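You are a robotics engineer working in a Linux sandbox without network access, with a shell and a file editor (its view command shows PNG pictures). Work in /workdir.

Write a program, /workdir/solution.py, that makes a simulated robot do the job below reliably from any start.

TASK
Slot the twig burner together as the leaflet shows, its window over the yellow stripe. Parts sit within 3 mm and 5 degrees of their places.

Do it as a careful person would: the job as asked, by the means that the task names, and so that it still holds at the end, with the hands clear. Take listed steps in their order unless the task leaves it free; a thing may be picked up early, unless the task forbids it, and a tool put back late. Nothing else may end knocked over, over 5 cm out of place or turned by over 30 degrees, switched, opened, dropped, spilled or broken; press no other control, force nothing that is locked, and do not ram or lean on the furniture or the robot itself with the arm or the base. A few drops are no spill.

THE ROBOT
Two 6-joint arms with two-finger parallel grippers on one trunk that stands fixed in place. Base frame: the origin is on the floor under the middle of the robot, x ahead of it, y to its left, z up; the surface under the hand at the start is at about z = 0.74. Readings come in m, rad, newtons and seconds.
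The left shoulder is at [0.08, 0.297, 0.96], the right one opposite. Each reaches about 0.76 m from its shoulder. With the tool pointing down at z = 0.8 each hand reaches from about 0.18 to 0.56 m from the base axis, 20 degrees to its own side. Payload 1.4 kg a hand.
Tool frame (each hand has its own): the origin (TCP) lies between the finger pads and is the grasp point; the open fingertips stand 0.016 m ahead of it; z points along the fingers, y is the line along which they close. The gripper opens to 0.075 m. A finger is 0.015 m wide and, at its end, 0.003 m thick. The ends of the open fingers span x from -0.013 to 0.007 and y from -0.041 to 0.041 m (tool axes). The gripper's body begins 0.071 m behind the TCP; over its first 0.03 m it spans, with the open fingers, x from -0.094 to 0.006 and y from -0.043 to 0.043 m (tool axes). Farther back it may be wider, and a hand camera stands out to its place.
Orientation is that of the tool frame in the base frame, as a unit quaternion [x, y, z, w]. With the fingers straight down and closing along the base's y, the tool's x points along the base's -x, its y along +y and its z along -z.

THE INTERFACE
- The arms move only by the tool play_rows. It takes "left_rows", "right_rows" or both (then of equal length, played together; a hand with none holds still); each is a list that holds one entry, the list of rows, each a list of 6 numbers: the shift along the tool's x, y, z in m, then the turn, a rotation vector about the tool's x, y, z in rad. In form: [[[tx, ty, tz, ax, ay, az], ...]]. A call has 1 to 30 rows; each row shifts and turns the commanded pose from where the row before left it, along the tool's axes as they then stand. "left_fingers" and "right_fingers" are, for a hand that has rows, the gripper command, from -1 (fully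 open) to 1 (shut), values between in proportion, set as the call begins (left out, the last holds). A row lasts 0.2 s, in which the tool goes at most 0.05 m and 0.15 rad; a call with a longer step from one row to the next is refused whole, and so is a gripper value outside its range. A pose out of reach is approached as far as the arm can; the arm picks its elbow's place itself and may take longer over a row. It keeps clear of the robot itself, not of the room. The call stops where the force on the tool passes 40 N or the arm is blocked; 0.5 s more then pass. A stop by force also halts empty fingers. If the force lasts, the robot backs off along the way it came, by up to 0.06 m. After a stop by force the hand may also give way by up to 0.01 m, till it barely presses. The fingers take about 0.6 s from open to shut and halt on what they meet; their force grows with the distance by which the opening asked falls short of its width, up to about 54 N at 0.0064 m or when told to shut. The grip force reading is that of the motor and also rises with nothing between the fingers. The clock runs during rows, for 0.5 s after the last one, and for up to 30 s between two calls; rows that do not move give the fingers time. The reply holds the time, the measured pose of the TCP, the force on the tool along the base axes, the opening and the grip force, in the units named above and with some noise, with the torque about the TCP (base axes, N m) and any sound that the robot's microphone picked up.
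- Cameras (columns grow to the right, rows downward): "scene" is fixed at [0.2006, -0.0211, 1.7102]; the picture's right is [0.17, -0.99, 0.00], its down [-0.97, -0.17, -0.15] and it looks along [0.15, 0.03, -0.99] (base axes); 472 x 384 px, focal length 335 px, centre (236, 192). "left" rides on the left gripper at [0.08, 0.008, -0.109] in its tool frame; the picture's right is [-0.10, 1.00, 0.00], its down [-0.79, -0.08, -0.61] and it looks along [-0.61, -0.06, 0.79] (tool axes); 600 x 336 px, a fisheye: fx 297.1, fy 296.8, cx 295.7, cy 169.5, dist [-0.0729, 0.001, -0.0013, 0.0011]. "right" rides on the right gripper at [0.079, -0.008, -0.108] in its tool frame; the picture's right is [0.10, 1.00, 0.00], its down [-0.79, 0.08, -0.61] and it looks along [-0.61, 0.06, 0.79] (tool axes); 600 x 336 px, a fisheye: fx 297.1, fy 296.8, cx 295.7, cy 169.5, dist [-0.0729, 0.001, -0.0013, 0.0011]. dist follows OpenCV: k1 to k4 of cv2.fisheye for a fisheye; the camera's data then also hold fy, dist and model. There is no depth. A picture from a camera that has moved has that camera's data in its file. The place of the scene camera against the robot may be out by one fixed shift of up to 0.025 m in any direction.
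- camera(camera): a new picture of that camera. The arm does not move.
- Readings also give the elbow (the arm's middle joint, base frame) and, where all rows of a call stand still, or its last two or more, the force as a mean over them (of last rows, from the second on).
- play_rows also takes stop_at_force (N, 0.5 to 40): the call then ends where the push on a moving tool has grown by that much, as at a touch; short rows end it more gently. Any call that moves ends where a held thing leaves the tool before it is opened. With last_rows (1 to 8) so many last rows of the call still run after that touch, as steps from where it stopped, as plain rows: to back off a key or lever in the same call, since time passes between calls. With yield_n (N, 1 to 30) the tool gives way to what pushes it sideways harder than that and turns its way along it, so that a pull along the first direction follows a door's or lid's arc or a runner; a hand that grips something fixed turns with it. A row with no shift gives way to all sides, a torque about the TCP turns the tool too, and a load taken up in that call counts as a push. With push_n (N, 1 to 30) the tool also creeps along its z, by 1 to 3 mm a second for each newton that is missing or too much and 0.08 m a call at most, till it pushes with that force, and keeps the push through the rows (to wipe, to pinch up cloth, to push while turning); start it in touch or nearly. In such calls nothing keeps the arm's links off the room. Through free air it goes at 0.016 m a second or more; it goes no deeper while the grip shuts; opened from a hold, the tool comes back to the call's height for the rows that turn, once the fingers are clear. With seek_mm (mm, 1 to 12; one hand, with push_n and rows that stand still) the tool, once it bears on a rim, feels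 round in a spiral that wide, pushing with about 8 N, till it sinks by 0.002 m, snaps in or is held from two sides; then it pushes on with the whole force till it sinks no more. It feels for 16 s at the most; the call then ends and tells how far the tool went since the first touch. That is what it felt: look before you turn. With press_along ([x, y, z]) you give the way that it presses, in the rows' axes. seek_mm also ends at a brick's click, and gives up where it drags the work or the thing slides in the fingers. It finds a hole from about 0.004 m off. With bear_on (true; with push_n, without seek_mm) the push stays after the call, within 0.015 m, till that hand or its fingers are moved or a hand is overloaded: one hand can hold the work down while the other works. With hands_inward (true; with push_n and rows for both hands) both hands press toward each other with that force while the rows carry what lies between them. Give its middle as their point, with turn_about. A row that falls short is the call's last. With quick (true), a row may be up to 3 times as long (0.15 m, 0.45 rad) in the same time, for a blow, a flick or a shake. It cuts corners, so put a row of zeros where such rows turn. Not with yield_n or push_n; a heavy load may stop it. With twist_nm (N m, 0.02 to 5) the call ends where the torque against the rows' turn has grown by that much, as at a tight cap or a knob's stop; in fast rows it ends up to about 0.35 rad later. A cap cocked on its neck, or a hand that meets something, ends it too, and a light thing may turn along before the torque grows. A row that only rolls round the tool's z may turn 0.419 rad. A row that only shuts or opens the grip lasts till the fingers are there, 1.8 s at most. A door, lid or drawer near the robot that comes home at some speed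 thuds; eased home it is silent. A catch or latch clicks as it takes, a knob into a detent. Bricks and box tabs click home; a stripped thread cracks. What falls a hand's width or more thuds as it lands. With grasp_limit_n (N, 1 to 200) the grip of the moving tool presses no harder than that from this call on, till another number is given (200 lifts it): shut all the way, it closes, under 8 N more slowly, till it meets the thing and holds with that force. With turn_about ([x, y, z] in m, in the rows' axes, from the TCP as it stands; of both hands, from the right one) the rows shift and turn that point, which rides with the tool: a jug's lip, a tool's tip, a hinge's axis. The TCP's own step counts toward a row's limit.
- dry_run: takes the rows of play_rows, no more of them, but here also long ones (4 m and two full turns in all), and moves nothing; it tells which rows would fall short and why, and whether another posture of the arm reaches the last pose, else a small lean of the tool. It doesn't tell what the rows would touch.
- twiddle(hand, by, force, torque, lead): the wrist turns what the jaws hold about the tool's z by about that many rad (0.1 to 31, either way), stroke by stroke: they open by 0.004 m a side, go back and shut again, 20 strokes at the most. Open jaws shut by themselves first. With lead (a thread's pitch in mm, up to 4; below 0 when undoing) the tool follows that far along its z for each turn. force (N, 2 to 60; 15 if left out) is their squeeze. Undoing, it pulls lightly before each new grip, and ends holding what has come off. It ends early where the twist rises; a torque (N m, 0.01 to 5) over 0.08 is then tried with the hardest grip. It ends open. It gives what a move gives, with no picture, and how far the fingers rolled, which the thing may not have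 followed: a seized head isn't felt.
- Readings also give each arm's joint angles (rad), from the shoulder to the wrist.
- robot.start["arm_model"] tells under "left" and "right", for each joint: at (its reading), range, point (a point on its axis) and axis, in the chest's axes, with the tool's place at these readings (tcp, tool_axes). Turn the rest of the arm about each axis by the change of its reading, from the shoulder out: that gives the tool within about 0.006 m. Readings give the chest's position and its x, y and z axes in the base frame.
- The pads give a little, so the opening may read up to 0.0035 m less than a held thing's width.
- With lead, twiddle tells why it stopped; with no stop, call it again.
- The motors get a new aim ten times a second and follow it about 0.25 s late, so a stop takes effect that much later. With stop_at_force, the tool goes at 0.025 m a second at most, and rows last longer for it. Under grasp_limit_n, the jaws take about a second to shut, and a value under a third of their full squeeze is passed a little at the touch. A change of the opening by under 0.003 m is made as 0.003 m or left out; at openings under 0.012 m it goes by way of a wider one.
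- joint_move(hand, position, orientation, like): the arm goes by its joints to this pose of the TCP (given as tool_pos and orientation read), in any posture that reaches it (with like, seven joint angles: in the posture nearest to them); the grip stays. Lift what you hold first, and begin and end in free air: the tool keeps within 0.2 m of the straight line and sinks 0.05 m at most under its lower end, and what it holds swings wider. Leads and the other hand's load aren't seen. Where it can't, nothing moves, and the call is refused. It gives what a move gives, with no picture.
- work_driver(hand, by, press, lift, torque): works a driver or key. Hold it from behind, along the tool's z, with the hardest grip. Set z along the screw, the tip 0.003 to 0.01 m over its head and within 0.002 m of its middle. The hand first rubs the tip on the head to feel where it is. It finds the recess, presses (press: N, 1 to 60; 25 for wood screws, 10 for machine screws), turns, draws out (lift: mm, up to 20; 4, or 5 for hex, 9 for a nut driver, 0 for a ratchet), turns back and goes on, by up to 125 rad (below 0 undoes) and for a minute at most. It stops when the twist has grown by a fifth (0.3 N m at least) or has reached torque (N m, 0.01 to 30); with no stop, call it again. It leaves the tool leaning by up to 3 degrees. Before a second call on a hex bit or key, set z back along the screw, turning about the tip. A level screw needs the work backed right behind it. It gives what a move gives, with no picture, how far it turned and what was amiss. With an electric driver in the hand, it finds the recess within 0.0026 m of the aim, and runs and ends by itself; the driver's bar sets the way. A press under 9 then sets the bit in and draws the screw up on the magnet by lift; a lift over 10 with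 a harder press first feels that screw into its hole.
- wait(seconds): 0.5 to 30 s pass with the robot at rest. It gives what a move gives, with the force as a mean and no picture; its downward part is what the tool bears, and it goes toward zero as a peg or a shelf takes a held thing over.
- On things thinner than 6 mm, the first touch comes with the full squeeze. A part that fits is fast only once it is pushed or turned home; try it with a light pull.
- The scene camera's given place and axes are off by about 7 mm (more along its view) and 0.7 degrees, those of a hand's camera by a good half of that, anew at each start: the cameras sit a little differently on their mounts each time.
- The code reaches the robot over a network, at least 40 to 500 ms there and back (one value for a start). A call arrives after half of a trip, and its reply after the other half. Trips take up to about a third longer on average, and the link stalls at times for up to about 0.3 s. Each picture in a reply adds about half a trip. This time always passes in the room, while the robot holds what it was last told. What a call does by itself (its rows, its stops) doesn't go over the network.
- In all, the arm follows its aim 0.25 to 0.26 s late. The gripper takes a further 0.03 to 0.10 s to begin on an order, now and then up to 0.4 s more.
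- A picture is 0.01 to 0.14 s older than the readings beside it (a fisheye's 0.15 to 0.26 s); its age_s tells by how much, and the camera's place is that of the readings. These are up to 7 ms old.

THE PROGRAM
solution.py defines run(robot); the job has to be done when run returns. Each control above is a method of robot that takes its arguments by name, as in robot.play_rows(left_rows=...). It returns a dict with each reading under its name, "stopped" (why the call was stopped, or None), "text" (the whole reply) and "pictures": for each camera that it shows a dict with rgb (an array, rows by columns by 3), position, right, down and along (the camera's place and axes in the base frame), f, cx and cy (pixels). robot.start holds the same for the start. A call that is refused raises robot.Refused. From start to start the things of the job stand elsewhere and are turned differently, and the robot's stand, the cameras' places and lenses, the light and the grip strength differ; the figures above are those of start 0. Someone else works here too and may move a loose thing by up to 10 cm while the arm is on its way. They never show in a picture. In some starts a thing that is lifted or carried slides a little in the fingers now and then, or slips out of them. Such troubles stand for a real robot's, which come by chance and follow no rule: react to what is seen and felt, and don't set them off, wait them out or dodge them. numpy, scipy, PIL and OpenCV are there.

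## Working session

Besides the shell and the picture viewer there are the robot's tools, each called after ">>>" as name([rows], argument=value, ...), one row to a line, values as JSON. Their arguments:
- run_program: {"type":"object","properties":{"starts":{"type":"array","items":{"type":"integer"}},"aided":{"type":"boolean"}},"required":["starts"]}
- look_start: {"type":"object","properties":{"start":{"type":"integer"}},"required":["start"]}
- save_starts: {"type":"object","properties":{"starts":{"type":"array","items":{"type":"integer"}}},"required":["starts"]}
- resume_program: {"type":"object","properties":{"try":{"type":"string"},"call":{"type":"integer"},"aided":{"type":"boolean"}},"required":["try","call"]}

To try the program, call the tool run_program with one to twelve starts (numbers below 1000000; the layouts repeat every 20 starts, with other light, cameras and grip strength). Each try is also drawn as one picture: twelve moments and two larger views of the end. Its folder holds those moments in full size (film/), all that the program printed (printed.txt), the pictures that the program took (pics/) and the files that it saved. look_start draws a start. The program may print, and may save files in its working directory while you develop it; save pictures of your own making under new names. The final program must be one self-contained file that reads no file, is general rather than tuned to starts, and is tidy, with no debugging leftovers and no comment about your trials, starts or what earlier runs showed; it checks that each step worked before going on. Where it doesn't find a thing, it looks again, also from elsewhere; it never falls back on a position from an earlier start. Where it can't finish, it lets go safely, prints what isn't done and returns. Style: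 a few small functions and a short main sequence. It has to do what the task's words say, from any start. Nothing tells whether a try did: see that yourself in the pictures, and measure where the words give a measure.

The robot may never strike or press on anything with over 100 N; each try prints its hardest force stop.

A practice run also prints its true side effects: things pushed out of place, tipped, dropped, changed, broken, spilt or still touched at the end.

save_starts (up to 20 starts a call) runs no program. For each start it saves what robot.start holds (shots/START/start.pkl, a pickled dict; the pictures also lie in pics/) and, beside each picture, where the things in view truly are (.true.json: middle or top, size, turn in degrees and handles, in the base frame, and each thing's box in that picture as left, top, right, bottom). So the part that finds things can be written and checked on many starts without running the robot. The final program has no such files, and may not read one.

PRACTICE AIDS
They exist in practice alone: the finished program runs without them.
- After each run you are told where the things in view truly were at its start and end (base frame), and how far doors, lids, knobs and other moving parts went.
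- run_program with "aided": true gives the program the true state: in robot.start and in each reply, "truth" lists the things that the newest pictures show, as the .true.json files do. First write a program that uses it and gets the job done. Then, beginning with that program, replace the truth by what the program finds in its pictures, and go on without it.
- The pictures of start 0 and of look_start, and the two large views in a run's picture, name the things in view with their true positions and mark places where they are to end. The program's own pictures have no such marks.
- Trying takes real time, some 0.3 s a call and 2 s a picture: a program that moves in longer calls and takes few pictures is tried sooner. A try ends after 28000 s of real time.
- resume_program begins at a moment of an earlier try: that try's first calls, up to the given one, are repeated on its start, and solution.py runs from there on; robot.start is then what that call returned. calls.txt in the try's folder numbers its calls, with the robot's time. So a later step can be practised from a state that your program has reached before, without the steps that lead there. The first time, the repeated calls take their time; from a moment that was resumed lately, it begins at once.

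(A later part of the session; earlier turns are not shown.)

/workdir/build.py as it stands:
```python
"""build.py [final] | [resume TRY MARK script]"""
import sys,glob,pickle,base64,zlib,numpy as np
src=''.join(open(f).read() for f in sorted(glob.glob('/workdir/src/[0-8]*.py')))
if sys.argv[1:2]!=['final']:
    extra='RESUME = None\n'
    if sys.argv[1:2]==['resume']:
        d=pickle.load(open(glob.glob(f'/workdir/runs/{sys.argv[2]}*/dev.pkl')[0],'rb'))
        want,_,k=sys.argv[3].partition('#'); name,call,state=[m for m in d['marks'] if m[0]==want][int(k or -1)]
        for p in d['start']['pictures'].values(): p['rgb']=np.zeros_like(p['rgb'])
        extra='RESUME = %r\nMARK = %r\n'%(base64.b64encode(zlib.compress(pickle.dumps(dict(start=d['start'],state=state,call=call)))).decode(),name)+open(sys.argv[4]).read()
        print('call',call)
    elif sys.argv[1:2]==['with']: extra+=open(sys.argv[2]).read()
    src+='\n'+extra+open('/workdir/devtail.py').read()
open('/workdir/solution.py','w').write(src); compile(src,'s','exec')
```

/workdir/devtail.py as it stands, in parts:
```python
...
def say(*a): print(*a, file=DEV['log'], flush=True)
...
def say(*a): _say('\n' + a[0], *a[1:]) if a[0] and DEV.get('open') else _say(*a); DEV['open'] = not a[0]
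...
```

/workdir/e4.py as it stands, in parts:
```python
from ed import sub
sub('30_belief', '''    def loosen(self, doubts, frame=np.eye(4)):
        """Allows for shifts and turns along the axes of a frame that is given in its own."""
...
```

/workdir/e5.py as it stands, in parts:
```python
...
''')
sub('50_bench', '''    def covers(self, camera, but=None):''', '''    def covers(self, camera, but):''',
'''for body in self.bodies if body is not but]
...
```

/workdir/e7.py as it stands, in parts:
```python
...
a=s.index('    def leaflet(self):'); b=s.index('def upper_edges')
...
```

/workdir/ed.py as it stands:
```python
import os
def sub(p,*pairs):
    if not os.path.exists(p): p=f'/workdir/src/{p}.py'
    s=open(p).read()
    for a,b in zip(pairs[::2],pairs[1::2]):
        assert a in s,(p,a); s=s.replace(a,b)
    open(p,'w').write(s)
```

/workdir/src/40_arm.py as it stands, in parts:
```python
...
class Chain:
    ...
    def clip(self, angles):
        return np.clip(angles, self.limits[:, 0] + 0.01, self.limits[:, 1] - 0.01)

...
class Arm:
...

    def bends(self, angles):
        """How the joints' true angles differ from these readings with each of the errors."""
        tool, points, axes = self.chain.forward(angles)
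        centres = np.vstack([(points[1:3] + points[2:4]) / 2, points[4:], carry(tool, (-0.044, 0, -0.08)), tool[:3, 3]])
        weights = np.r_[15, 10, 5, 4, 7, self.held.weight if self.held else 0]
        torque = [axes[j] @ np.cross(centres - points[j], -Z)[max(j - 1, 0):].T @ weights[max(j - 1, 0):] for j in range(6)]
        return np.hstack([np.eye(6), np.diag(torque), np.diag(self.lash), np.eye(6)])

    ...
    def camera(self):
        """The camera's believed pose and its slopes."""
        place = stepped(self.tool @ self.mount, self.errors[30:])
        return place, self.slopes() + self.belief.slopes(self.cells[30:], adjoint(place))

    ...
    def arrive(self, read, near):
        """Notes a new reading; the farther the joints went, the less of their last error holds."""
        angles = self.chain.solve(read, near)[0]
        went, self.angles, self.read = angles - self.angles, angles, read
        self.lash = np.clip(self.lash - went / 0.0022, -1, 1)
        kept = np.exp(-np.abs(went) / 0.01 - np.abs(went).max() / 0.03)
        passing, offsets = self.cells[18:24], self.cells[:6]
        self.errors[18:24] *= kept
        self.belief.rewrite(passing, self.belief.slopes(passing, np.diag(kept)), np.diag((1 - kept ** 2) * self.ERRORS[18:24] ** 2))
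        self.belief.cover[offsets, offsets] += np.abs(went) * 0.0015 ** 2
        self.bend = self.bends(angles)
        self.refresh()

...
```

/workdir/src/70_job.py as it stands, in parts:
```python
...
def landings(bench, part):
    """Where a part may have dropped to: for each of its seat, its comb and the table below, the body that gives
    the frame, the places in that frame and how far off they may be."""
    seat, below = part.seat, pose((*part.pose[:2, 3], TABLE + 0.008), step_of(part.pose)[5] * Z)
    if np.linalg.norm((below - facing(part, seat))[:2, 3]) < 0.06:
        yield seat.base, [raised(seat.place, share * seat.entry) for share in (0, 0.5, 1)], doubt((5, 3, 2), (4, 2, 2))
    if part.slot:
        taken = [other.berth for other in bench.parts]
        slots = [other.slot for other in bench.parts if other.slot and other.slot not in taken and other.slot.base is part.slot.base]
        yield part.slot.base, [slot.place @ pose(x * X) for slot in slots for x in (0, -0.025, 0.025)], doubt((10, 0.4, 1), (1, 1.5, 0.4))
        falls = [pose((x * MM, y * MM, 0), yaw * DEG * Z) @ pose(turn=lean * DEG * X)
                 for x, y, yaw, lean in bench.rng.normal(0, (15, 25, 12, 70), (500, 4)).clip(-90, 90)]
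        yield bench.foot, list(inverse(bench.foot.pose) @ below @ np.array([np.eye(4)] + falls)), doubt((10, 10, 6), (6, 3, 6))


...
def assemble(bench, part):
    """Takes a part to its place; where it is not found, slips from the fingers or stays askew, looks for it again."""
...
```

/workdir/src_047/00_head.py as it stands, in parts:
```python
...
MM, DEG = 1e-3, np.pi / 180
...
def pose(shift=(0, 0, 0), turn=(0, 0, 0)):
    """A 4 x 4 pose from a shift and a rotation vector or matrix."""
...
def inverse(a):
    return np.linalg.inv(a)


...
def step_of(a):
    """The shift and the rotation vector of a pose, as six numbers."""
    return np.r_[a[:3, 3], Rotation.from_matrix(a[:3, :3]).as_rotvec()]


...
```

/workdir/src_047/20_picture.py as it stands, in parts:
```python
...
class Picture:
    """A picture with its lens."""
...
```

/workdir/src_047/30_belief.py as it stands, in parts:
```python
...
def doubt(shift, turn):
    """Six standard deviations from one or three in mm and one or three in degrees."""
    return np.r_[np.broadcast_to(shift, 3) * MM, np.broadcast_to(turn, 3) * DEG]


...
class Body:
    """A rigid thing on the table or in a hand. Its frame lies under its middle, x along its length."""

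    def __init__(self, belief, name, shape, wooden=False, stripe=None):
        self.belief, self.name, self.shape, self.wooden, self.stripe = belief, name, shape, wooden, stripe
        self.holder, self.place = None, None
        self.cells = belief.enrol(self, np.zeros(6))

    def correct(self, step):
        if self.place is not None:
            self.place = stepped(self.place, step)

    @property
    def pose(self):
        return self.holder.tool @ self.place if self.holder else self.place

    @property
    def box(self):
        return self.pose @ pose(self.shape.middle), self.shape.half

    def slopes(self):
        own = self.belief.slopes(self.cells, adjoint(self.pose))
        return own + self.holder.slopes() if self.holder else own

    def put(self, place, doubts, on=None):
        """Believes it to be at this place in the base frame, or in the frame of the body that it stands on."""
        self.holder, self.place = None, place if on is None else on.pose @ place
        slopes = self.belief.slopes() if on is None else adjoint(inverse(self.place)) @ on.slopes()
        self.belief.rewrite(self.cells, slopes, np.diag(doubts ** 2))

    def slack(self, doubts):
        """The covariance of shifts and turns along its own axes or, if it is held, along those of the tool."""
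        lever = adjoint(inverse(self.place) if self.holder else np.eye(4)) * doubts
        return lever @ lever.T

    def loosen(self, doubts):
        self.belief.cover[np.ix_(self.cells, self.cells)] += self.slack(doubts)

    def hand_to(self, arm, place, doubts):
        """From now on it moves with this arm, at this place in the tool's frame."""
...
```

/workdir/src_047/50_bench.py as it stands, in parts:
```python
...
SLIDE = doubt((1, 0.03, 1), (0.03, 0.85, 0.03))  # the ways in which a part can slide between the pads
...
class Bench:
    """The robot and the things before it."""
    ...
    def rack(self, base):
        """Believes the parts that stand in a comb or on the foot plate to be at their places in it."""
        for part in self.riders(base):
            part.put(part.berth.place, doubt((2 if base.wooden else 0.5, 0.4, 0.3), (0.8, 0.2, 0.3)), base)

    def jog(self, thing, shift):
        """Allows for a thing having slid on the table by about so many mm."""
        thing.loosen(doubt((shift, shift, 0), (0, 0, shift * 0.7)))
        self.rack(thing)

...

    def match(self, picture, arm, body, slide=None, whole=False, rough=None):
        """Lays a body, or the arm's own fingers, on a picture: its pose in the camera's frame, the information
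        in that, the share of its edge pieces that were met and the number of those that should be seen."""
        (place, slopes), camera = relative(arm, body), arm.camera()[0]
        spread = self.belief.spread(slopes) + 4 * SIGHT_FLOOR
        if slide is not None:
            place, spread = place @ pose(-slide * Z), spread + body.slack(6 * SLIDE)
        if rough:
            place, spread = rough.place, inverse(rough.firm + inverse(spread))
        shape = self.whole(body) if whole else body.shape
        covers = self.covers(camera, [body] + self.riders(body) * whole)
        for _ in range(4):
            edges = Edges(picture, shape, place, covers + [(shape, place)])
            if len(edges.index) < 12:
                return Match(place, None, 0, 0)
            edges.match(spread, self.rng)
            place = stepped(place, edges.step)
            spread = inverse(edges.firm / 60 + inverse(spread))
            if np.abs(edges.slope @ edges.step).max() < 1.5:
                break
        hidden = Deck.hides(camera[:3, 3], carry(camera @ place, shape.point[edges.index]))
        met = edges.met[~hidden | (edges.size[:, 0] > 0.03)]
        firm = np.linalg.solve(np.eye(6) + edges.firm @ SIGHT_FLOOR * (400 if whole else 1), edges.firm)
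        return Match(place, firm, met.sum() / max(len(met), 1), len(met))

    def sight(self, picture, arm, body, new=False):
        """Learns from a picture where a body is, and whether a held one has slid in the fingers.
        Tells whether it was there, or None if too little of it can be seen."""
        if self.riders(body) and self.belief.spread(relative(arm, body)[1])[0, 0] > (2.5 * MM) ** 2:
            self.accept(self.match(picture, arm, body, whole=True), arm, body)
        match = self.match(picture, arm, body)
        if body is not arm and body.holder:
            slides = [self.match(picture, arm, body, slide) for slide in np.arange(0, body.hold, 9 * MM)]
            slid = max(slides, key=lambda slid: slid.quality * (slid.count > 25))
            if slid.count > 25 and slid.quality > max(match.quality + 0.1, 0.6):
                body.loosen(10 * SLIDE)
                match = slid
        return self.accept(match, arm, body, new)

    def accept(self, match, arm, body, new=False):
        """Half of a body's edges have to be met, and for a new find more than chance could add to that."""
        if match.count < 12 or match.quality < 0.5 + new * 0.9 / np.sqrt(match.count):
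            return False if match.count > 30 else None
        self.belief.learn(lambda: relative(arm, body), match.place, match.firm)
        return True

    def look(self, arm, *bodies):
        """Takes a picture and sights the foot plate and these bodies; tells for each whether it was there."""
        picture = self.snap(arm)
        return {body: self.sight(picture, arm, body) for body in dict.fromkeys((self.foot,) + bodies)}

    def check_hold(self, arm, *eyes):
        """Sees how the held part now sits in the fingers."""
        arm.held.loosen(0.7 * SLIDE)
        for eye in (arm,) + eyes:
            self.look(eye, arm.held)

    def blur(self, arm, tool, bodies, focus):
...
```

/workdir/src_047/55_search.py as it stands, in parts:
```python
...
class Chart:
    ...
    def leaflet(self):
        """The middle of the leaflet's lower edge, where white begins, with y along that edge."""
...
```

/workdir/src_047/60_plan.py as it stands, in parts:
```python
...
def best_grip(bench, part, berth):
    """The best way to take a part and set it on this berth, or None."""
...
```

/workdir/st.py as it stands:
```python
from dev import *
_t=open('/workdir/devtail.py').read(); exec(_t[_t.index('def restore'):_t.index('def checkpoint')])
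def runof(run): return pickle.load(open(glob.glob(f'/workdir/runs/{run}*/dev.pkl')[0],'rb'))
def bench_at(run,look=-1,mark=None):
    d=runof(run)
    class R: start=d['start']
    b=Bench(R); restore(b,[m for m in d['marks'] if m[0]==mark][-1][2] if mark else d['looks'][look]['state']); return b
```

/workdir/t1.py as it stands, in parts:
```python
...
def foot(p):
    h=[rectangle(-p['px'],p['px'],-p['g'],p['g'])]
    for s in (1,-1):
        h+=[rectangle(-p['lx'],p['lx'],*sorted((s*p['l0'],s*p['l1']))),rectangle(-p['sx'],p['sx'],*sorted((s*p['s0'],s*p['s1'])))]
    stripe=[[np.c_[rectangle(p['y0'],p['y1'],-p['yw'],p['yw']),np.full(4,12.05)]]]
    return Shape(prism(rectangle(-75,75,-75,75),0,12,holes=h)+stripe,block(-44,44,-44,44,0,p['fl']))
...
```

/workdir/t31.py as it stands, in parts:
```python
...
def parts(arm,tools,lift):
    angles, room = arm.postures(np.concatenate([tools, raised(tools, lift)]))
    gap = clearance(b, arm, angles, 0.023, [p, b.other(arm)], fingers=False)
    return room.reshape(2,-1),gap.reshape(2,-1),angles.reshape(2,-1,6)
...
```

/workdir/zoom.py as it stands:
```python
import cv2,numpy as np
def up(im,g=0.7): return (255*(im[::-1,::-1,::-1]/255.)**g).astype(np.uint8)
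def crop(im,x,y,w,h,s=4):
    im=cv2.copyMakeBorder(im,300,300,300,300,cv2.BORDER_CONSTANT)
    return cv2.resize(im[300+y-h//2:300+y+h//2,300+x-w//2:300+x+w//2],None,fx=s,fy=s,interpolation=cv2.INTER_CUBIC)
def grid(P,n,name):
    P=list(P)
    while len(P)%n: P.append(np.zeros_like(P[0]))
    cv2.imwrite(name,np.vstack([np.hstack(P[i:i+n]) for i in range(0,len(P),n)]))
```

```bash
cd /workdir && PYTHONPATH=. python3 - <<'E'
from ed import sub
sub('50_bench', '''    def match(self, picture, arm, body, slide=None, whole=False, rough=None):''', '''    def match(self, picture, arm, body, slack=None, slide=0, whole=False, rough=None):''',
'''        if slide is not None:
            place, spread = place @ pose(-slide * Z), spread + body.slack(6 * SLIDE)
''', '''        if slack is not None:
            place, spread = place @ pose(-slide * Z), spread + body.slack(slack)
''',
'''        """Learns from a picture where a body is, and whether a held one has slid in the fingers.
        Tells whether it was there, or None if too little of it can be seen."""
''', '''        """Learns from a picture where a body is. Tells whether it was there, or None if too little of it can be seen."""
''',
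'''        if body is not arm and body.holder:
            slides = [self.match(picture, arm, body, slide) for slide in np.arange(0, body.hold, 9 * MM)]
            slid = max(slides, key=lambda slid: slid.quality * (slid.count > 25))
            if slid.count > 25 and slid.quality > max(match.quality + 0.1, 0.6):
                body.loosen(10 * SLIDE)
                match = slid
        return self.accept(match, arm, body, new)
''', '''        if body is not arm and body.holder:
            match = self.slid(picture, arm, body, match)
        elif body is not arm and body.loose:
            match = self.shifted(picture, arm, body, match)
        return self.accept(match, arm, body, new)

    def slid(self, picture, arm, part, match):
        """The given match of a held part, or a plainly better one where the part has slid in the fingers."""
        slides = [self.match(picture, arm, part, 6 * SLIDE, slide) for slide in np.arange(0, part.hold, 9 * MM)]
        other = max(slides, key=lambda other: other.quality * (other.count > 25))
        if other.count > 25 and other.quality > max(match.quality + 0.1, 0.6):
            part.loosen(10 * SLIDE)
            return other
        return match

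    def shifted(self, picture, arm, body, match):
        """The given match of a thing on the table, or a plainly better one where it or the arm is not as believed."""
        if match.count > 60 and match.quality < 0.72:
            other = self.match(picture, arm, body, doubt((10, 10, 0), (0, 0, 3)))
            if other.count > 60 and other.quality > max(match.quality + 0.09, 0.6):
                say('  * shifted', body.name)
                self.jog(body, 10)
                arm.loosen(0.007)
                return other
        return match
''')
sub('40_arm', '''        self.belief.cover[offsets, offsets] += np.abs(went) * 0.0015 ** 2
''', '''        self.loosen(np.sqrt(np.abs(went)) * 0.0015)
''', '''        passing, offsets = self.cells[18:24], self.cells[:6]
''', '''        passing = self.cells[18:24]
''', '''    def bends(self, angles):''', '''    def loosen(self, doubts):
        self.belief.cover[self.cells[:6], self.cells[:6]] += np.square(doubts)

    def bends(self, angles):''')
sub('30_belief', '''    """A rigid thing on the table or in a hand. Its frame lies under its middle, x along its length."""

''', '''    """A rigid thing on the table or in a hand. Its frame lies under its middle, x along its length."""
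    loose = True

''')
sub('35_part', '''    @property
    def stance(self):''', '''    @property
    def loose(self):
        return not (self.slot or self.berth)

    @property
    def stance(self):''')
sub('70_job', '''        falls = [pose((x * MM, y * MM, 0), yaw * DEG * Z) @ pose(turn=lean * DEG * X)
                 for x, y, yaw, lean in bench.rng.normal(0, (15, 25, 12, 70), (500, 4)).clip(-90, 90)]
        yield bench.foot, list(inverse(bench.foot.pose) @ below @ np.array([np.eye(4)] + falls)), doubt((10, 10, 6), (6, 3, 6))
''', '''        for tipping, count in ((0, 80), (70, 500)):
            falls = [pose((x * MM, y * MM, 0), yaw * DEG * Z) @ pose(turn=lean * DEG * X)
                     for x, y, yaw, lean in bench.rng.normal(0, (15, 25, 12, tipping), (count, 4)).clip(-90, 90)]
            yield bench.foot, list(inverse(bench.foot.pose) @ below @ np.array([np.eye(4)] + falls)), doubt((10, 10, 6), (6, 3, 6))
''')
E
grep -n "slip upper" -A28 runs/047_start163/log.txt | grep -v '^[0-9]*-$' | cut -c1-230 | head -40; cat res4.py res3.py res.py
```

```text
423:  * slip upper pot bar [313.6  52.1 775. ]
424:== mark slip upper pot bar call 572
426-look 144 l | bar comb ok n109 q0.70 d1.7/0.4 
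427-  guesses [40.1 39.1 38.9 38.6 30.8 26.6] 65 0.39102160360452576 [294.4 101.  745.7   1.5   0.2 -12.1]
429-look 145 l | foot plate ok n132 q0.75 d1.1/0.1 
430-  guesses [74.4 70.3 69.8 69.5 69.4 68.9 68.2 67.9 67.5 66.2] 52 0.7438453539339094 [337.7  62.3 739.7  62.3  -1.2 -19.1]
432-look 146 l | foot plate ok n98 q0.77 d2.0/0.2 | upper pot bar NO n54 q0.47 d0.0/0.0 
433-look 147 l | bar comb ok n113 q0.73 d0.9/0.0 
434-  guesses [41.3 40.8 37.4 35.8 33.4 32.2] 62 0.4077343065031044 [305.8  97.8 746.1   1.1  -0.1 -12. ]
436-look 148 l | foot plate ok n132 q0.75 d1.4/0.1 
437-  guesses [71.2 71.1 71.1 71.  70.9 70.7 68.2 68.1 66.8 66.4] 60 0.7116077803078935 [330.6  67.2 747.2  59.9  -7.2 -10.3]
439-look 149 l | foot plate ok n86 q0.76 d2.7/0.2 | upper pot bar NO n64 q0.42 d0.0/0.0 
440-  * setback the upper pot bar has fallen and is not to be found
442-look 150 l | foot plate ok n104 q0.64 d1.0/0.1 | lower pot bar ok n82 q0.78 d0.3/0.2 | flue top ok n256 q0.64 d1.7/1.0 | window plate ok n111 q0.57 d0.5/0.5 | plain plate ok n54 q0.82 d0.6/0.1 | left side plate ok n72 q0.72 d0
443-look 151 r | foot plate ok n105 q0.72 d1.5/0.2 | lower pot bar ok n78 q0.73 d0.4/0.2 | flue top ok n328 q0.65 d0.5/0.3 | window plate ok n87 q0.65 d0.8/0.5 | plain plate ok n55 q0.80 d0.4/0.2 | left side plate ok n70 q0.60 d0.
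444-  > inspected off [ 0.7 -0.6 -1.5] [-0.8 -0.1  0.7] sd [0.5 0.9 0.6] [0.4 0.3 0.4] F [ 1.1 -0.7  0.7] w 0.0749 lag [-2.  -0.5 -1.5] tcp in part [-177.4 -329.3  250. ] call 593
445-  > inspected off [ 0.7 -0.5  0.3] [-0.2 -0.1  0.3] sd [0.5 0.4 0.6] [0.2 0.3 0.3] F [ 1.1 -0.7  0.7] w 0.0749 lag [-2.  -0.5 -1.5] tcp in part [-175.4 -424.2  251.3] call 593
446-  > inspected off [ 0.3 -0.6  0. ] [ 0.2  0.  -0.1] sd [0.4 0.7 0.8] [0.5 0.3 0.4] F [ 1.1 -0.7  0.7] w 0.0749 lag [-2.  -0.5 -1.5] tcp in part [-377.5  221.9  244.7] call 593
447-  > inspected off [-0.6  0.3 -0.4] [ 0.8 -0.3 -0.1] sd [0.4 0.3 0.7] [0.3 0.3 0.3] F [ 1.1 -0.7  0.7] w 0.0749 lag [-2.  -0.5 -1.5] tcp in part [-374.8  127.9  246.5] call 593
448-  > inspected off [ 0.8 -0.3  0.3] [-0.7 -0.1  0.2] sd [0.3 0.3 0.4] [0.2 0.2 0.2] F [ 1.1 -0.7  0.7] w 0.0749 lag [-2.  -0.5 -1.5] tcp in part [-175.3 -377.2  130.6] call 593
449-  > inspected off [ 0.2 -0.2  0.3] [-0.  -0.1  0.1] sd [0.4 0.4 0.4] [0.5 0.3 0.2] F [ 1.1 -0.7  0.7] w 0.0749 lag [-2.  -0.5 -1.5] tcp in part [-173.7 -376.3  129.4] call 593
450-== mark pick upper pot bar call 593
451-  grip right (0, 30, 20, 0, 0.5, 0.0)
def RESUME_RUN(robot):
    b = Bench(robot); what, name = MARK.split(' ', 1); b.surveyed = True
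    p = b.parts[[p.name for p in b.parts].index(name)]
    a = min(b.arms, key=lambda a: a.opening); a.grip(0.016); a.glide(raised(a.tool, 0.045))
    seek(b, p, True); note('found', b.arms[0], p); say('done', p.done)
    if not p.done: assemble(b, p)
    else: assemble(b, b.parts[b.parts.index(p) + 1])
def RESUME_RUN(robot):
    b = Bench(robot); what, name = MARK.split(' ', 1)
    p = b.parts[[p.name for p in b.parts].index(name)]
    if what == 'fit': fit(b, p, p.seat, inverse(b.foot.pose @ p.seat.place) @ facing(p, p.seat))
    else: assemble(b, p)
    if name == 'plain plate': assemble(b, b.parts[6])
def RESUME_RUN(robot):
    b = Bench(robot); what, name = MARK.split(' ', 1); b.surveyed = True
    p = b.parts[[p.name for p in b.parts].index(name)]
    try:
        if what == 'fit': p.home = p.slot; fit(b, p, p.seat, inverse(b.foot.pose @ p.seat.place) @ facing(p, p.seat))
        if what == 'slip': seek(b, p, True)
        build(b)
    finally: free_hands(b)
```

```bash
cd /workdir && export OMP_NUM_THREADS=1 OPENBLAS_NUM_THREADS=1 && sed -n 451,470p runs/047_start163/log.txt | grep -v '^$' | cut -c1-200; cat > t50.py <<'E'
from st import *
import dev; dev.say=lambda *a:None
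run='047_start163'; D=runof(run)
b=bench_at(run,mark='slip upper pot bar'); part=b.parts[9]; part.berth=None
G=list(landings(b,part))
for i in (145,148):
  for g in G[1:2]:
    b=bench_at(run,look=i); part=b.parts[9]; L=D['looks'][i]; arm=[a for a in b.arms if a.side==L['side']][0]; pic=Picture(L['data'])
    b.sight(pic,arm,b.foot); M=[]
    for place in g[1]:
        part.put(place,g[2],b.foot); M.append(b.match(pic,arm,part))
    M.sort(key=lambda m:-m.quality*m.count/(m.count+15))
    for m in M[:4]: print(i,m.count,round(m.quality,2),step_of(arm.camera()[0]@m.place)/doubt(1,1))
E
python3 t50.py; python3 build.py resume 047_start170 'pick fire grate#0' res3.py
```

```text
  grip right (0, 30, 20, 0, 0.5, 0.0)
look 152 r | foot plate ok n13 q0.75 d1.7/0.2 | upper pot bar NO n61 q0.42 d0.0/0.0 
look 153 r | upper pot bar ok n76 q0.55 d25.2/0.9 
  grip right (0, 30, 20, 0, 0.0, 0.0)
look 154 r | foot plate ok n76 q0.72 d2.8/0.3 | upper pot bar NO n36 q0.47 d0.0/0.0 
look 155 l | bar comb ok n114 q0.71 d0.4/0.1 
  guesses [50.3 50.2 47.3 41.7 39.2 32.2] 55 0.5032689272030453 [326.2  94.8 745.8  -2.4   0.3 -12.9]
look 156 l | foot plate ok n132 q0.72 d1.0/0.4 
  guesses [74.3 74.  73.9 72.8 72.8 72.8 72.4 72.3 72.2 72.2] 66 0.7429736784819373 [316.9  50.1 755.7   0.3  -0.9 -12.4]
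look 157 l | foot plate ok n66 q0.75 d0.9/0.1 | upper pot bar ok n69 q0.78 d1.2/0.3 
  grip right (0, 30, 20, 0, 0.0, 0.0)
look 158 r | foot plate ok n79 q0.72 d0.8/0.1 | upper pot bar ok n74 q0.80 d3.1/1.0 
  grip right (0, 30, 20, 0, 0.0, 0.0)
look 159 r | foot plate ok n123 q0.69 d1.2/0.1 | upper pot bar ok n52 q0.72 d0.8/0.6 
145 66 0.65 [317.77  49.55 755.29   0.94  -1.41 -11.97]
145 66 0.65 [317.8   49.31 754.69   0.98  -1.53 -11.92]
145 71 0.64 [317.99  49.81 755.97   0.91  -1.82 -11.81]
145 72 0.63 [317.84  49.99 756.29   0.99  -1.4  -12.01]
148 63 0.67 [317.12  49.38 754.74   0.63  -1.81 -11.89]
148 67 0.66 [316.98  49.53 755.09   0.64  -1.33 -12.1 ]
148 72 0.65 [317.1   50.06 755.76   1.1   -1.51 -12.1 ]
148 71 0.65 [317.12  50.04 755.8    1.02  -1.56 -12.09]
call 32
```

```bash
cd /workdir && python3 build.py resume 047_start170 'pick fire grate#0' res.py
```

```text
call 32
```

>>> resume_program(try="047_start170", call=32)

```text
start 170: the program ran to its end; ended at 164 s after 37 calls; force stops 0; side effects: none; picture: runs/048_start170/film.png
truly, at the start (base frame, m): side plate middle [0.525, 0.3, 0.808], turned 2.0 degrees; side plate middle [0.527, 0.264, 0.808], turned 2.0 degrees; plain plate middle [0.528, 0.228, 0.801], turned 2.0 degrees; window plate middle [0.53, 0.192, 0.801], turned 2.0 degrees; fire grate middle [0.596, -0.19, 0.752], turned -113.0 degrees; firebrick liner middle [0.609, -0.053, 0.803], turned -88.0 degrees; firebrick liner middle [0.611, -0.105, 0.803], turned -88.0 degrees; flue top middle [0.43, -0.228, 0.75], turned 116.0 degrees; lower pot bar middle [0.332, 0.232, 0.762], turned -4.0 degrees; upper pot bar middle [0.329, 0.192, 0.762], turned -4.0 degrees; blanket middle [0.519, -0.427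, 0.763], its own corners [[0.383, -0.424, 0.741], [0.489, -0.472, 0.741], [0.588, -0.38, 0.745], [0.546, -0.512, 0.741]], 21% lying open; bar comb middle [0.331, 0.212, 0.749], turned -94.0 degrees
truly, at the end (base frame, m): side plate middle [0.525, 0.3, 0.808], turned 2.0 degrees; side plate middle [0.527, 0.264, 0.808], turned 2.0 degrees; plain plate middle [0.528, 0.228, 0.801], turned 2.0 degrees; window plate middle [0.53, 0.192, 0.801], turned 2.0 degrees; fire grate middle [0.62, -0.164, 0.752], turned -103.0 degrees; firebrick liner middle [0.609, -0.053, 0.803], turned -88.0 degrees; firebrick liner middle [0.611, -0.105, 0.803], turned -88.0 degrees; flue top middle [0.43, -0.228, 0.75], turned 116.0 degrees; lower pot bar middle [0.332, 0.232, 0.762], turned -4.0 degrees; upper pot bar middle [0.329, 0.192, 0.762], turned -4.0 degrees; bar comb middle [0.331, 0.212, 0.749], turned -94.0 degrees; blanket middle [0.519, -0.427, 0.763], its own corners [[0.383, -0.424, 0.741], [0.489, -0.472, 0.741], [0.588, -0.38, 0.745], [0.546, -0.512, 0.741]], 21% lying open; plate comb middle [0.527, 0.246, 0.756], turned -88.0 degrees
<run_path>.Trouble: no hand reaches both the fire grate and its place
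calls 69 pics 11 cpu 7
```

```bash
cd /workdir && grep -v '^$' runs/048_start170/log.txt | cut -c1-230; ls runs/048_start170/film
```

```text
== mark pick fire grate call 32
  grip right (0, 30, 15, 11, 0.7, 0.1)
look 0 r 
  * shifted foot plate
| foot plate ok n153 q0.79 d19.2/0.5 SLID0.62 | fire grate ok n257 q0.73 d4.8/0.5   grip right (0, 35, 15, 11, 0.9, 0.0)
look 1 r | fire grate ok n196 q0.81 d7.1/1.1 
look 2 r | fire grate ok n207 q0.79 d1.4/0.3 
look 3 r | fire grate ok n202 q0.77 d0.7/0.2 
  > gripped off [ 129.7 -267.2   -3.6] [  0.   -0.  -22.6] sd [2.9 2.8 0.5] [0.1 0.1 0.7] F [-0.9 -0.1 -0.2] w 0.0517 lag [ 1.  -0.1  1.1] tcp in part [13.6 -1.7 31.2] call 48
look 4 r | fire grate ok n199 q0.75 d3.8/3.9 
  > lifted off [ 134.  -265.4   31.9] [  7.4  -1.8 -23.5] sd [3.1 3.  1.4] [0.3 0.3 0.7] F [ 0.3  0.  -1.7] w 0.0517 lag [-11.5  -1.3 -17.3] tcp in part [11.7 -0.4 28.3] call 51
  ! 52 play_rows stopped in row 4 (right hand): the held thing left the tool; the commanded pose is now the measured one
  * slip fire grate [ 622.8 -181.6  857.5]
== mark slip fire grate call 55
look 5 s 
  search scene fire grate 0.21 [ 202.5 -387.5    0. ]
look 6 s 
  search scene fire grate 0.21 [ 197.5 -387.5    0. ]
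look 7 l 
  search left fire grate 0.22 [ 545.  -322.5   55. ]
look 8 r 
  search right fire grate 0.54 [ 612.5 -167.5  -15. ]
look 9 r 
  bearing right fire grate 0.54 0.72 202
| fire grate ok n211 q0.69 d1.1/0.2   grip right (0, 30, 15, 11, 2.4, 0.7)
look 10 r | foot plate ok n194 q0.77 d1.4/0.2 | fire grate ok n230 q0.79 d12.1/0.4 
  File "solution.py", line 1878, in run
  File "solution.py", line 1796, in RESUME_RUN
  File "solution.py", line 1765, in build
  File "solution.py", line 1716, in assemble
  File "solution.py", line 1579, in take
  File "solution.py", line 1554, in choose_grip
<run_path>.Trouble: no hand reaches both the fire grate and its place
00_0s.png
01_12s.png
02_38s.png
03_54s.png
04_66s.png
05_79s.png
06_100s.png
07_113s.png
08_126s.png
09_136s.png
10_146s.png
11_164s.png
```

View /workdir/runs/048_start170/film.png

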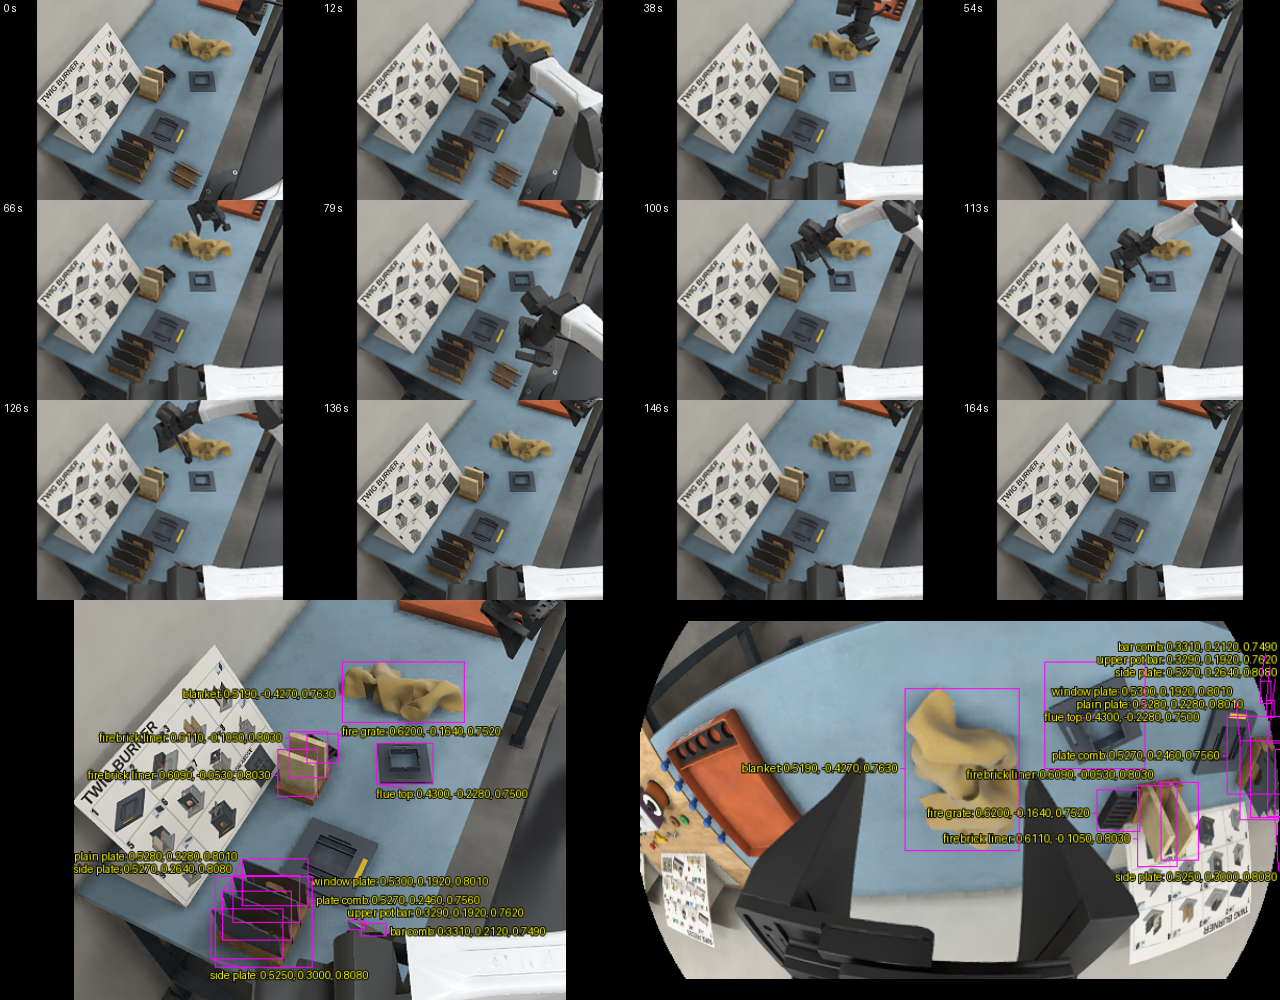

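```bash
cd /workdir && export OMP_NUM_THREADS=1 OPENBLAS_NUM_THREADS=1 && cat > t51.py <<'E'
from st import *
import dev; dev.say=print
b=bench_at('048_start170',look=10); D=runof('048_start170'); arm=b.arms[1]; pic=Picture(D['looks'][10]['data']); g=b.parts[0]
b.jog(g,3); b.sight(pic,arm,b.foot); b.sight(pic,arm,g)
print(step_of(g.pose)/doubt(1,1),step_of(b.combs[0].pose)/doubt(1,1),step_of(b.leaflet.pose)/doubt(1,1))
for leans in ((0,11,-11),(0,16,-16),(0,20,-20),(0,25,-25)):
    g.leans=leans; print(leans); best_grip(b,g,g.seat)
b.jog(b.combs[0],8); print(b.sight(pic,arm,b.combs[0])); b.rack(b.combs[0]); print(step_of(b.combs[0].pose)/doubt(1,1))
for leans in ((0,11,-11),(0,16,-16),(0,20,-20),(0,25,-25)):
    g.leans=leans; print(leans); best_grip(b,g,g.seat)
E
python3 t51.py
```

```text
[ 628.08 -159.88  739.98    0.01    0.01  -12.94] [607.7  -83.81 739.97   0.01   0.     1.48] [672.72  64.48 754.4   -0.28  23.45   0.23]
(0, 11, -11)
(0, 16, -16)
(0, 20, -20)
(0, 25, -25)
  grip right (0, 45, 0, 25, 3.0, 0.0)
True
[616.6  -75.42 740.01   0.01   0.     2.07]
(0, 11, -11)
(0, 16, -16)
(0, 20, -20)
  grip right (0, 50, 15, 20, 2.3, 0.2)
(0, 25, -25)
  grip right (0, 45, 0, 25, 2.1, 0.0)
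```

```bash
cd /workdir && PYTHONPATH=. python3 - <<'E'
from ed import sub
sub('35_part', '(0, 11, -11))', '(0, 11, -11, 22, -22))')
sub('60_plan', '+ abs(lean) / 20', '+ (lean / 15) ** 2')
E
python3 build.py resume 048_start170 'slip fire grate' res.py
```

```text
call 55
```

>>> resume_program(try="048_start170", call=55)

```text
start 170: the program ran to its end; ended at 1016 s after 493 calls; force stops 0; side effects: none; picture: runs/049_start170/film.png
truly, at the start (base frame, m): side plate middle [0.525, 0.3, 0.808], turned 2.0 degrees; side plate middle [0.527, 0.264, 0.808], turned 2.0 degrees; plain plate middle [0.528, 0.228, 0.801], turned 2.0 degrees; window plate middle [0.53, 0.192, 0.801], turned 2.0 degrees; fire grate middle [0.596, -0.19, 0.752], turned -113.0 degrees; firebrick liner middle [0.609, -0.053, 0.803], turned -88.0 degrees; firebrick liner middle [0.611, -0.105, 0.803], turned -88.0 degrees; flue top middle [0.43, -0.228, 0.75], turned 116.0 degrees; lower pot bar middle [0.332, 0.232, 0.762], turned -4.0 degrees; upper pot bar middle [0.329, 0.192, 0.762], turned -4.0 degrees; blanket middle [0.519, -0.427, 0.763], its own corners [[0.383, -0.424, 0.741], [0.489, -0.472, 0.741], [0.588, -0.38, 0.745], [0.546, -0.512, 0.741]], 21% lying open; bar comb middle [0.331, 0.212, 0.749], turned -94.0 degrees
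truly, at the end (base frame, m): side plate middle [0.476, 0.027, 0.807], turned 0.0 degrees; side plate middle [0.475, 0.123, 0.807], turned 0.0 degrees; plain plate middle [0.523, 0.076, 0.807], turned -89.0 degrees; window plate middle [0.428, 0.075, 0.807], turned -90.0 degrees; fire grate middle [0.475, 0.075, 0.756], turned -90.0 degrees; firebrick liner middle [0.474, 0.111, 0.801], turned -90.0 degrees; firebrick liner middle [0.475, 0.039, 0.801], turned -90.0 degrees; flue top middle [0.475, 0.074, 0.872], turned 91.0 degrees; lower pot bar middle [0.474, 0.074, 0.884], turned 0.0 degrees; upper pot bar middle [0.474, 0.074, 0.884], turned -89.0 degrees; bar comb middle [0.331, 0.213, 0.749], turned -94.0 degrees; blanket middle [0.519, -0.427, 0.763], its own corners [[0.383, -0.424, 0.741], [0.489, -0.472, 0.741], [0.588, -0.38, 0.745], [0.546, -0.512, 0.741]], 21% lying open; plate comb middle [0.527, 0.247, 0.756], turned -88.0 degrees
calls 548 pics 142 cpu 46
```

```bash
cd /workdir && ./sm 049; grep -v '^$' runs/049_start170/log.txt | cut -c1-230 | head -42; grep "> lifted\|> left" runs/049_start170/log.txt | cut -c1-150 | head -5
```

```text
049_start170 r30L11 |LL@102 r45 |RL@147 r40 |RSP@194 l20 |LSP@240 l15 tops[ 36.6 -36.4] |PP@292 l60/-12 |WP@358 l30 tops[ 35.5 -38. ] |FT@416  S:s0.52 r40 |LPB@468 l15 |UPB@504 l30/20
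look 0 s 
  search scene fire grate 0.35 [ 615. -190.  -30.]
look 1 r 
  bearing right fire grate 0.52 0.7 221
| fire grate ok n236 q0.69 d1.9/0.3 == mark pick fire grate call 59
  grip right (0, 30, 0, 11, 0.9, 0.0)
look 2 r | foot plate ok n176 q0.77 d1.2/0.1 | fire grate ok n255 q0.74 d12.5/1.1 
  grip right (0, 30, 0, 11, 1.2, 0.0)
look 3 r | fire grate ok n224 q0.81 d1.5/0.1 
look 4 r | fire grate ok n208 q0.78 d0.3/0.1 
look 5 r | fire grate ok n204 q0.78 d0.8/0.2 
  > gripped off [ 144.2 -265.5   -3.8] [ -0.   -0.  -29.1] sd [2.4 2.6 0.5] [0.1 0.1 0.6] F [-0.9 -0.1  1.4] w 0.0526 lag [3.8 0.7 9.8] tcp in part [ 0.1 -2.2 28.8] call 73
look 6 r | fire grate ok n201 q0.76 d1.6/4.4 
  > lifted off [ 144.6 -264.3   24.3] [  6.4  -1.5 -30.3] sd [2.5 2.7 1.4] [0.3 0.3 0.6] F [-0.9  0.  -3.7] w 0.0519 lag [ -9.3  -1.7 -13.8] tcp in part [-0.1 -0.6 28.8] call 76
look 7 r | foot plate ok n133 q0.81 d2.8/0.6 | fire grate ok n201 q0.69 d2.6/1.1 
== mark fit fire grate call 79
look 8 l | foot plate ok n258 q0.80 d8.4/1.4 | fire grate ok n177 q0.71 d0.5/0.1 
look 9 r | foot plate ok n131 q0.83 d0.4/0.3 | fire grate ok n202 q0.75 d0.6/1.1 SLID0.65 
     [-3.  -3.  -3.5  5.   4. ] [-1.4 -2.1 -4.5]
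     [-3.  -3.  -3.9  5.   4.   0.   6. ] [-2.4  0.9 -4.7]
     [-3  0 -9  5  4  0  3] [-3.4  0.6 -6. ]
     [ 0.   0.  -8.   5.   4.  13.5  4. ] [ 1.3 -0.9 -5.8]
     [  0.   0. -17.] [-1.4  1.7 -8.6]
look 10 r | foot plate ok n151 q0.83 d1.1/0.1 | fire grate ok n194 q0.75 d0.0/0.2 
look 11 l | foot plate ok n234 q0.81 d0.3/0.1 | fire grate ok n158 q0.73 d0.1/0.0 
  > tried off [ 0.6 -0.5  0.1] [-0.  -0.  -0.5] sd [0.3 0.1 0.2] [0.2 0.2 0.2] F [-1.1 -0.8  2.9] w 0.0513 lag [-3.3 -4.2 10.1] tcp in part [ 0.1 -0.5 31.4] call 96
look 12 l | foot plate ok n246 q0.81 d0.1/0.0 | fire grate ok n191 q0.75 d0.6/0.2 
look 13 r | foot plate ok n132 q0.82 d0.9/0.0 | fire grate ok n233 q0.78 d0.1/0.3 
  > left off [ 0.3 -0.7 -0.3] [-0.  -0.1 -0.1] sd [0.3 0.2 0.2] [0.3 0.2 0.2] F [-0.3  0.  -0.1] w 0.0653 lag [-0.   0.2 -4. ] tcp in part [ 2.2  1.3 74.6] call 101
== mark pick left liner call 102
  grip right (0, 45, 0, 0, 0.0, 0.0)
look 14 r | foot plate ok n209 q0.75 d1.2/0.2 | left liner ok n58 q0.84 d1.5/0.4 
  grip right (0, 45, 0, 0, 0.0, 0.0)
look 15 r | left liner ok n30 q0.82 d2.2/0.6 
look 16 r | liner comb ok n13 q0.84 d1.4/0.1 | left liner ok n40 q0.82 d1.6/0.4 
look 17 r | liner comb ok n23 q0.82 d0.3/0.0 | left liner ok n29 q0.83 d1.7/0.2 
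  > gripped off [ 138.6 -162.6    2. ] [ 0.2 -0.   1.8] sd [1.4 1.1 0.4] [0.3 0.2 0.4] F [-1.6 -1.1 -0.1] w 0.0127 lag [2.  0.1 6.5] tcp in part [ -3.3   0.7 105.4] call 115
look 18 r | left liner ok n33 q0.84 d1.2/0.9 
  > lifted off [ 140.  -162.8   41.1] [-0.3 -1.1  1.8] sd [1.7 1.3 1.3] [0.3 0.4 0.3] F [ 2.1  1.  -2.1] w 0.0127 lag [ -8.6  -1.9 -18.7] tcp in part [ -2.6  -0.2 105.9] call 119
look 19 r | foot plate ok n36 q0.77 d1.8/0.3 | left liner ok n33 q0.82 d0.3/0.1 
== mark fit left liner call 122
look 20 l | foot plate ok n133 q0.73 d6.5/0.8 | left liner ok n54 q0.86 d1.9/0.2 | fire grate ok n78 q0.72 d0.0/0.2 
  > lifted off [ 144.6 -264.3   24.3] [  6.4  -1.5 -30.3] sd [2.5 2.7 1.4] [0.3 0.3 0.6] F [-0.9  0.  -3.7] w 0.0519 lag [ -9.3  -1.7 -13.8] tcp in pa
  > left off [ 0.3 -0.7 -0.3] [-0.  -0.1 -0.1] sd [0.3 0.2 0.2] [0.3 0.2 0.2] F [-0.3  0.  -0.1] w 0.0653 lag [-0.   0.2 -4. ] tcp in part [ 2.2  1.3 
  > lifted off [ 140.  -162.8   41.1] [-0.3 -1.1  1.8] sd [1.7 1.3 1.3] [0.3 0.4 0.3] F [ 2.1  1.  -2.1] w 0.0127 lag [ -8.6  -1.9 -18.7] tcp in part 
  > left off [ 1.2 -0.5 -0.1] [ 0.4 -0.6  0.7] sd [0.5 0.6 0.4] [0.4 0.3 0.3] F [1.7 2.1 0.2] w 0.0256 lag [ 0.4  0.8 -0.7] tcp in part [  0.6   2.4 1
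  > lifted off [ 141.3 -144.1   37.1] [-0.1 -0.4  2.1] sd [1.7 1.2 0.8] [0.2 0.4 0.3] F [ 0.2  0.4 -2. ] w 0.0127 lag [ -9.2  -1.4 -17.6] tcp in part 
```

```bash
cd /workdir && cat > res5.py <<'E'
def RESUME_RUN(robot):
    b = Bench(robot); b.surveyed = True; p = b.parts[0]; p.leans = (22, -22)
    assemble(b, p)
E
python3 build.py resume 047_start170 'pick fire grate#0' res5.py
```

```text
call 32
```

>>> resume_program(try="047_start170", call=32)

```text
start 170: the program ran to its end; ended at 467 s after 199 calls; force stops 2, the hardest at 40 N; side effects: none; picture: runs/050_start170/film.png
truly, at the start (base frame, m): side plate middle [0.525, 0.3, 0.808], turned 2.0 degrees; side plate middle [0.527, 0.264, 0.808], turned 2.0 degrees; plain plate middle [0.528, 0.228, 0.801], turned 2.0 degrees; window plate middle [0.53, 0.192, 0.801], turned 2.0 degrees; fire grate middle [0.596, -0.19, 0.752], turned -113.0 degrees; firebrick liner middle [0.609, -0.053, 0.803], turned -88.0 degrees; firebrick liner middle [0.611, -0.105, 0.803], turned -88.0 degrees; flue top middle [0.43, -0.228, 0.75], turned 116.0 degrees; lower pot bar middle [0.332, 0.232, 0.762], turned -4.0 degrees; upper pot bar middle [0.329, 0.192, 0.762], turned -4.0 degrees; blanket middle [0.519, -0.427, 0.763], its own corners [[0.383, -0.424, 0.741], [0.489, -0.472, 0.741], [0.588, -0.38, 0.745], [0.546, -0.512, 0.741]], 21% lying open; bar comb middle [0.331, 0.212, 0.749], turned -94.0 degrees
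truly, at the end (base frame, m): side plate middle [0.525, 0.3, 0.808], turned 2.0 degrees; side plate middle [0.527, 0.264, 0.808], turned 2.0 degrees; plain plate middle [0.528, 0.228, 0.801], turned 2.0 degrees; window plate middle [0.53, 0.192, 0.801], turned 2.0 degrees; fire grate middle [0.475, 0.076, 0.76], turned -90.0 degrees; firebrick liner middle [0.609, -0.053, 0.803], turned -88.0 degrees; firebrick liner middle [0.611, -0.105, 0.803], turned -88.0 degrees; flue top middle [0.43, -0.228, 0.75], turned 116.0 degrees; lower pot bar middle [0.332, 0.232, 0.762], turned -4.0 degrees; upper pot bar middle [0.329, 0.192, 0.762], turned -4.0 degrees; plate comb middle [0.527, 0.246, 0.756], turned -88.0 degrees; burner foot plate middle [0.475, 0.077, 0.746], turned -90.0 degrees; bar comb middle [0.331, 0.212, 0.749], turned -94.0 degrees; blanket middle [0.519, -0.427, 0.763], its own corners [[0.383, -0.424, 0.741], [0.489, -0.472, 0.741], [0.588, -0.38, 0.745], [0.546, -0.512, 0.741]], 21% lying open; leaflet middle [0.774, 0.075, 0.873], turned -90.0 degrees; liner comb middle [0.61, -0.079, 0.752], turned -88.0 degrees
<run_path>.Trouble: the fire grate could not be taken to its place
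calls 231 pics 45 cpu 20
```

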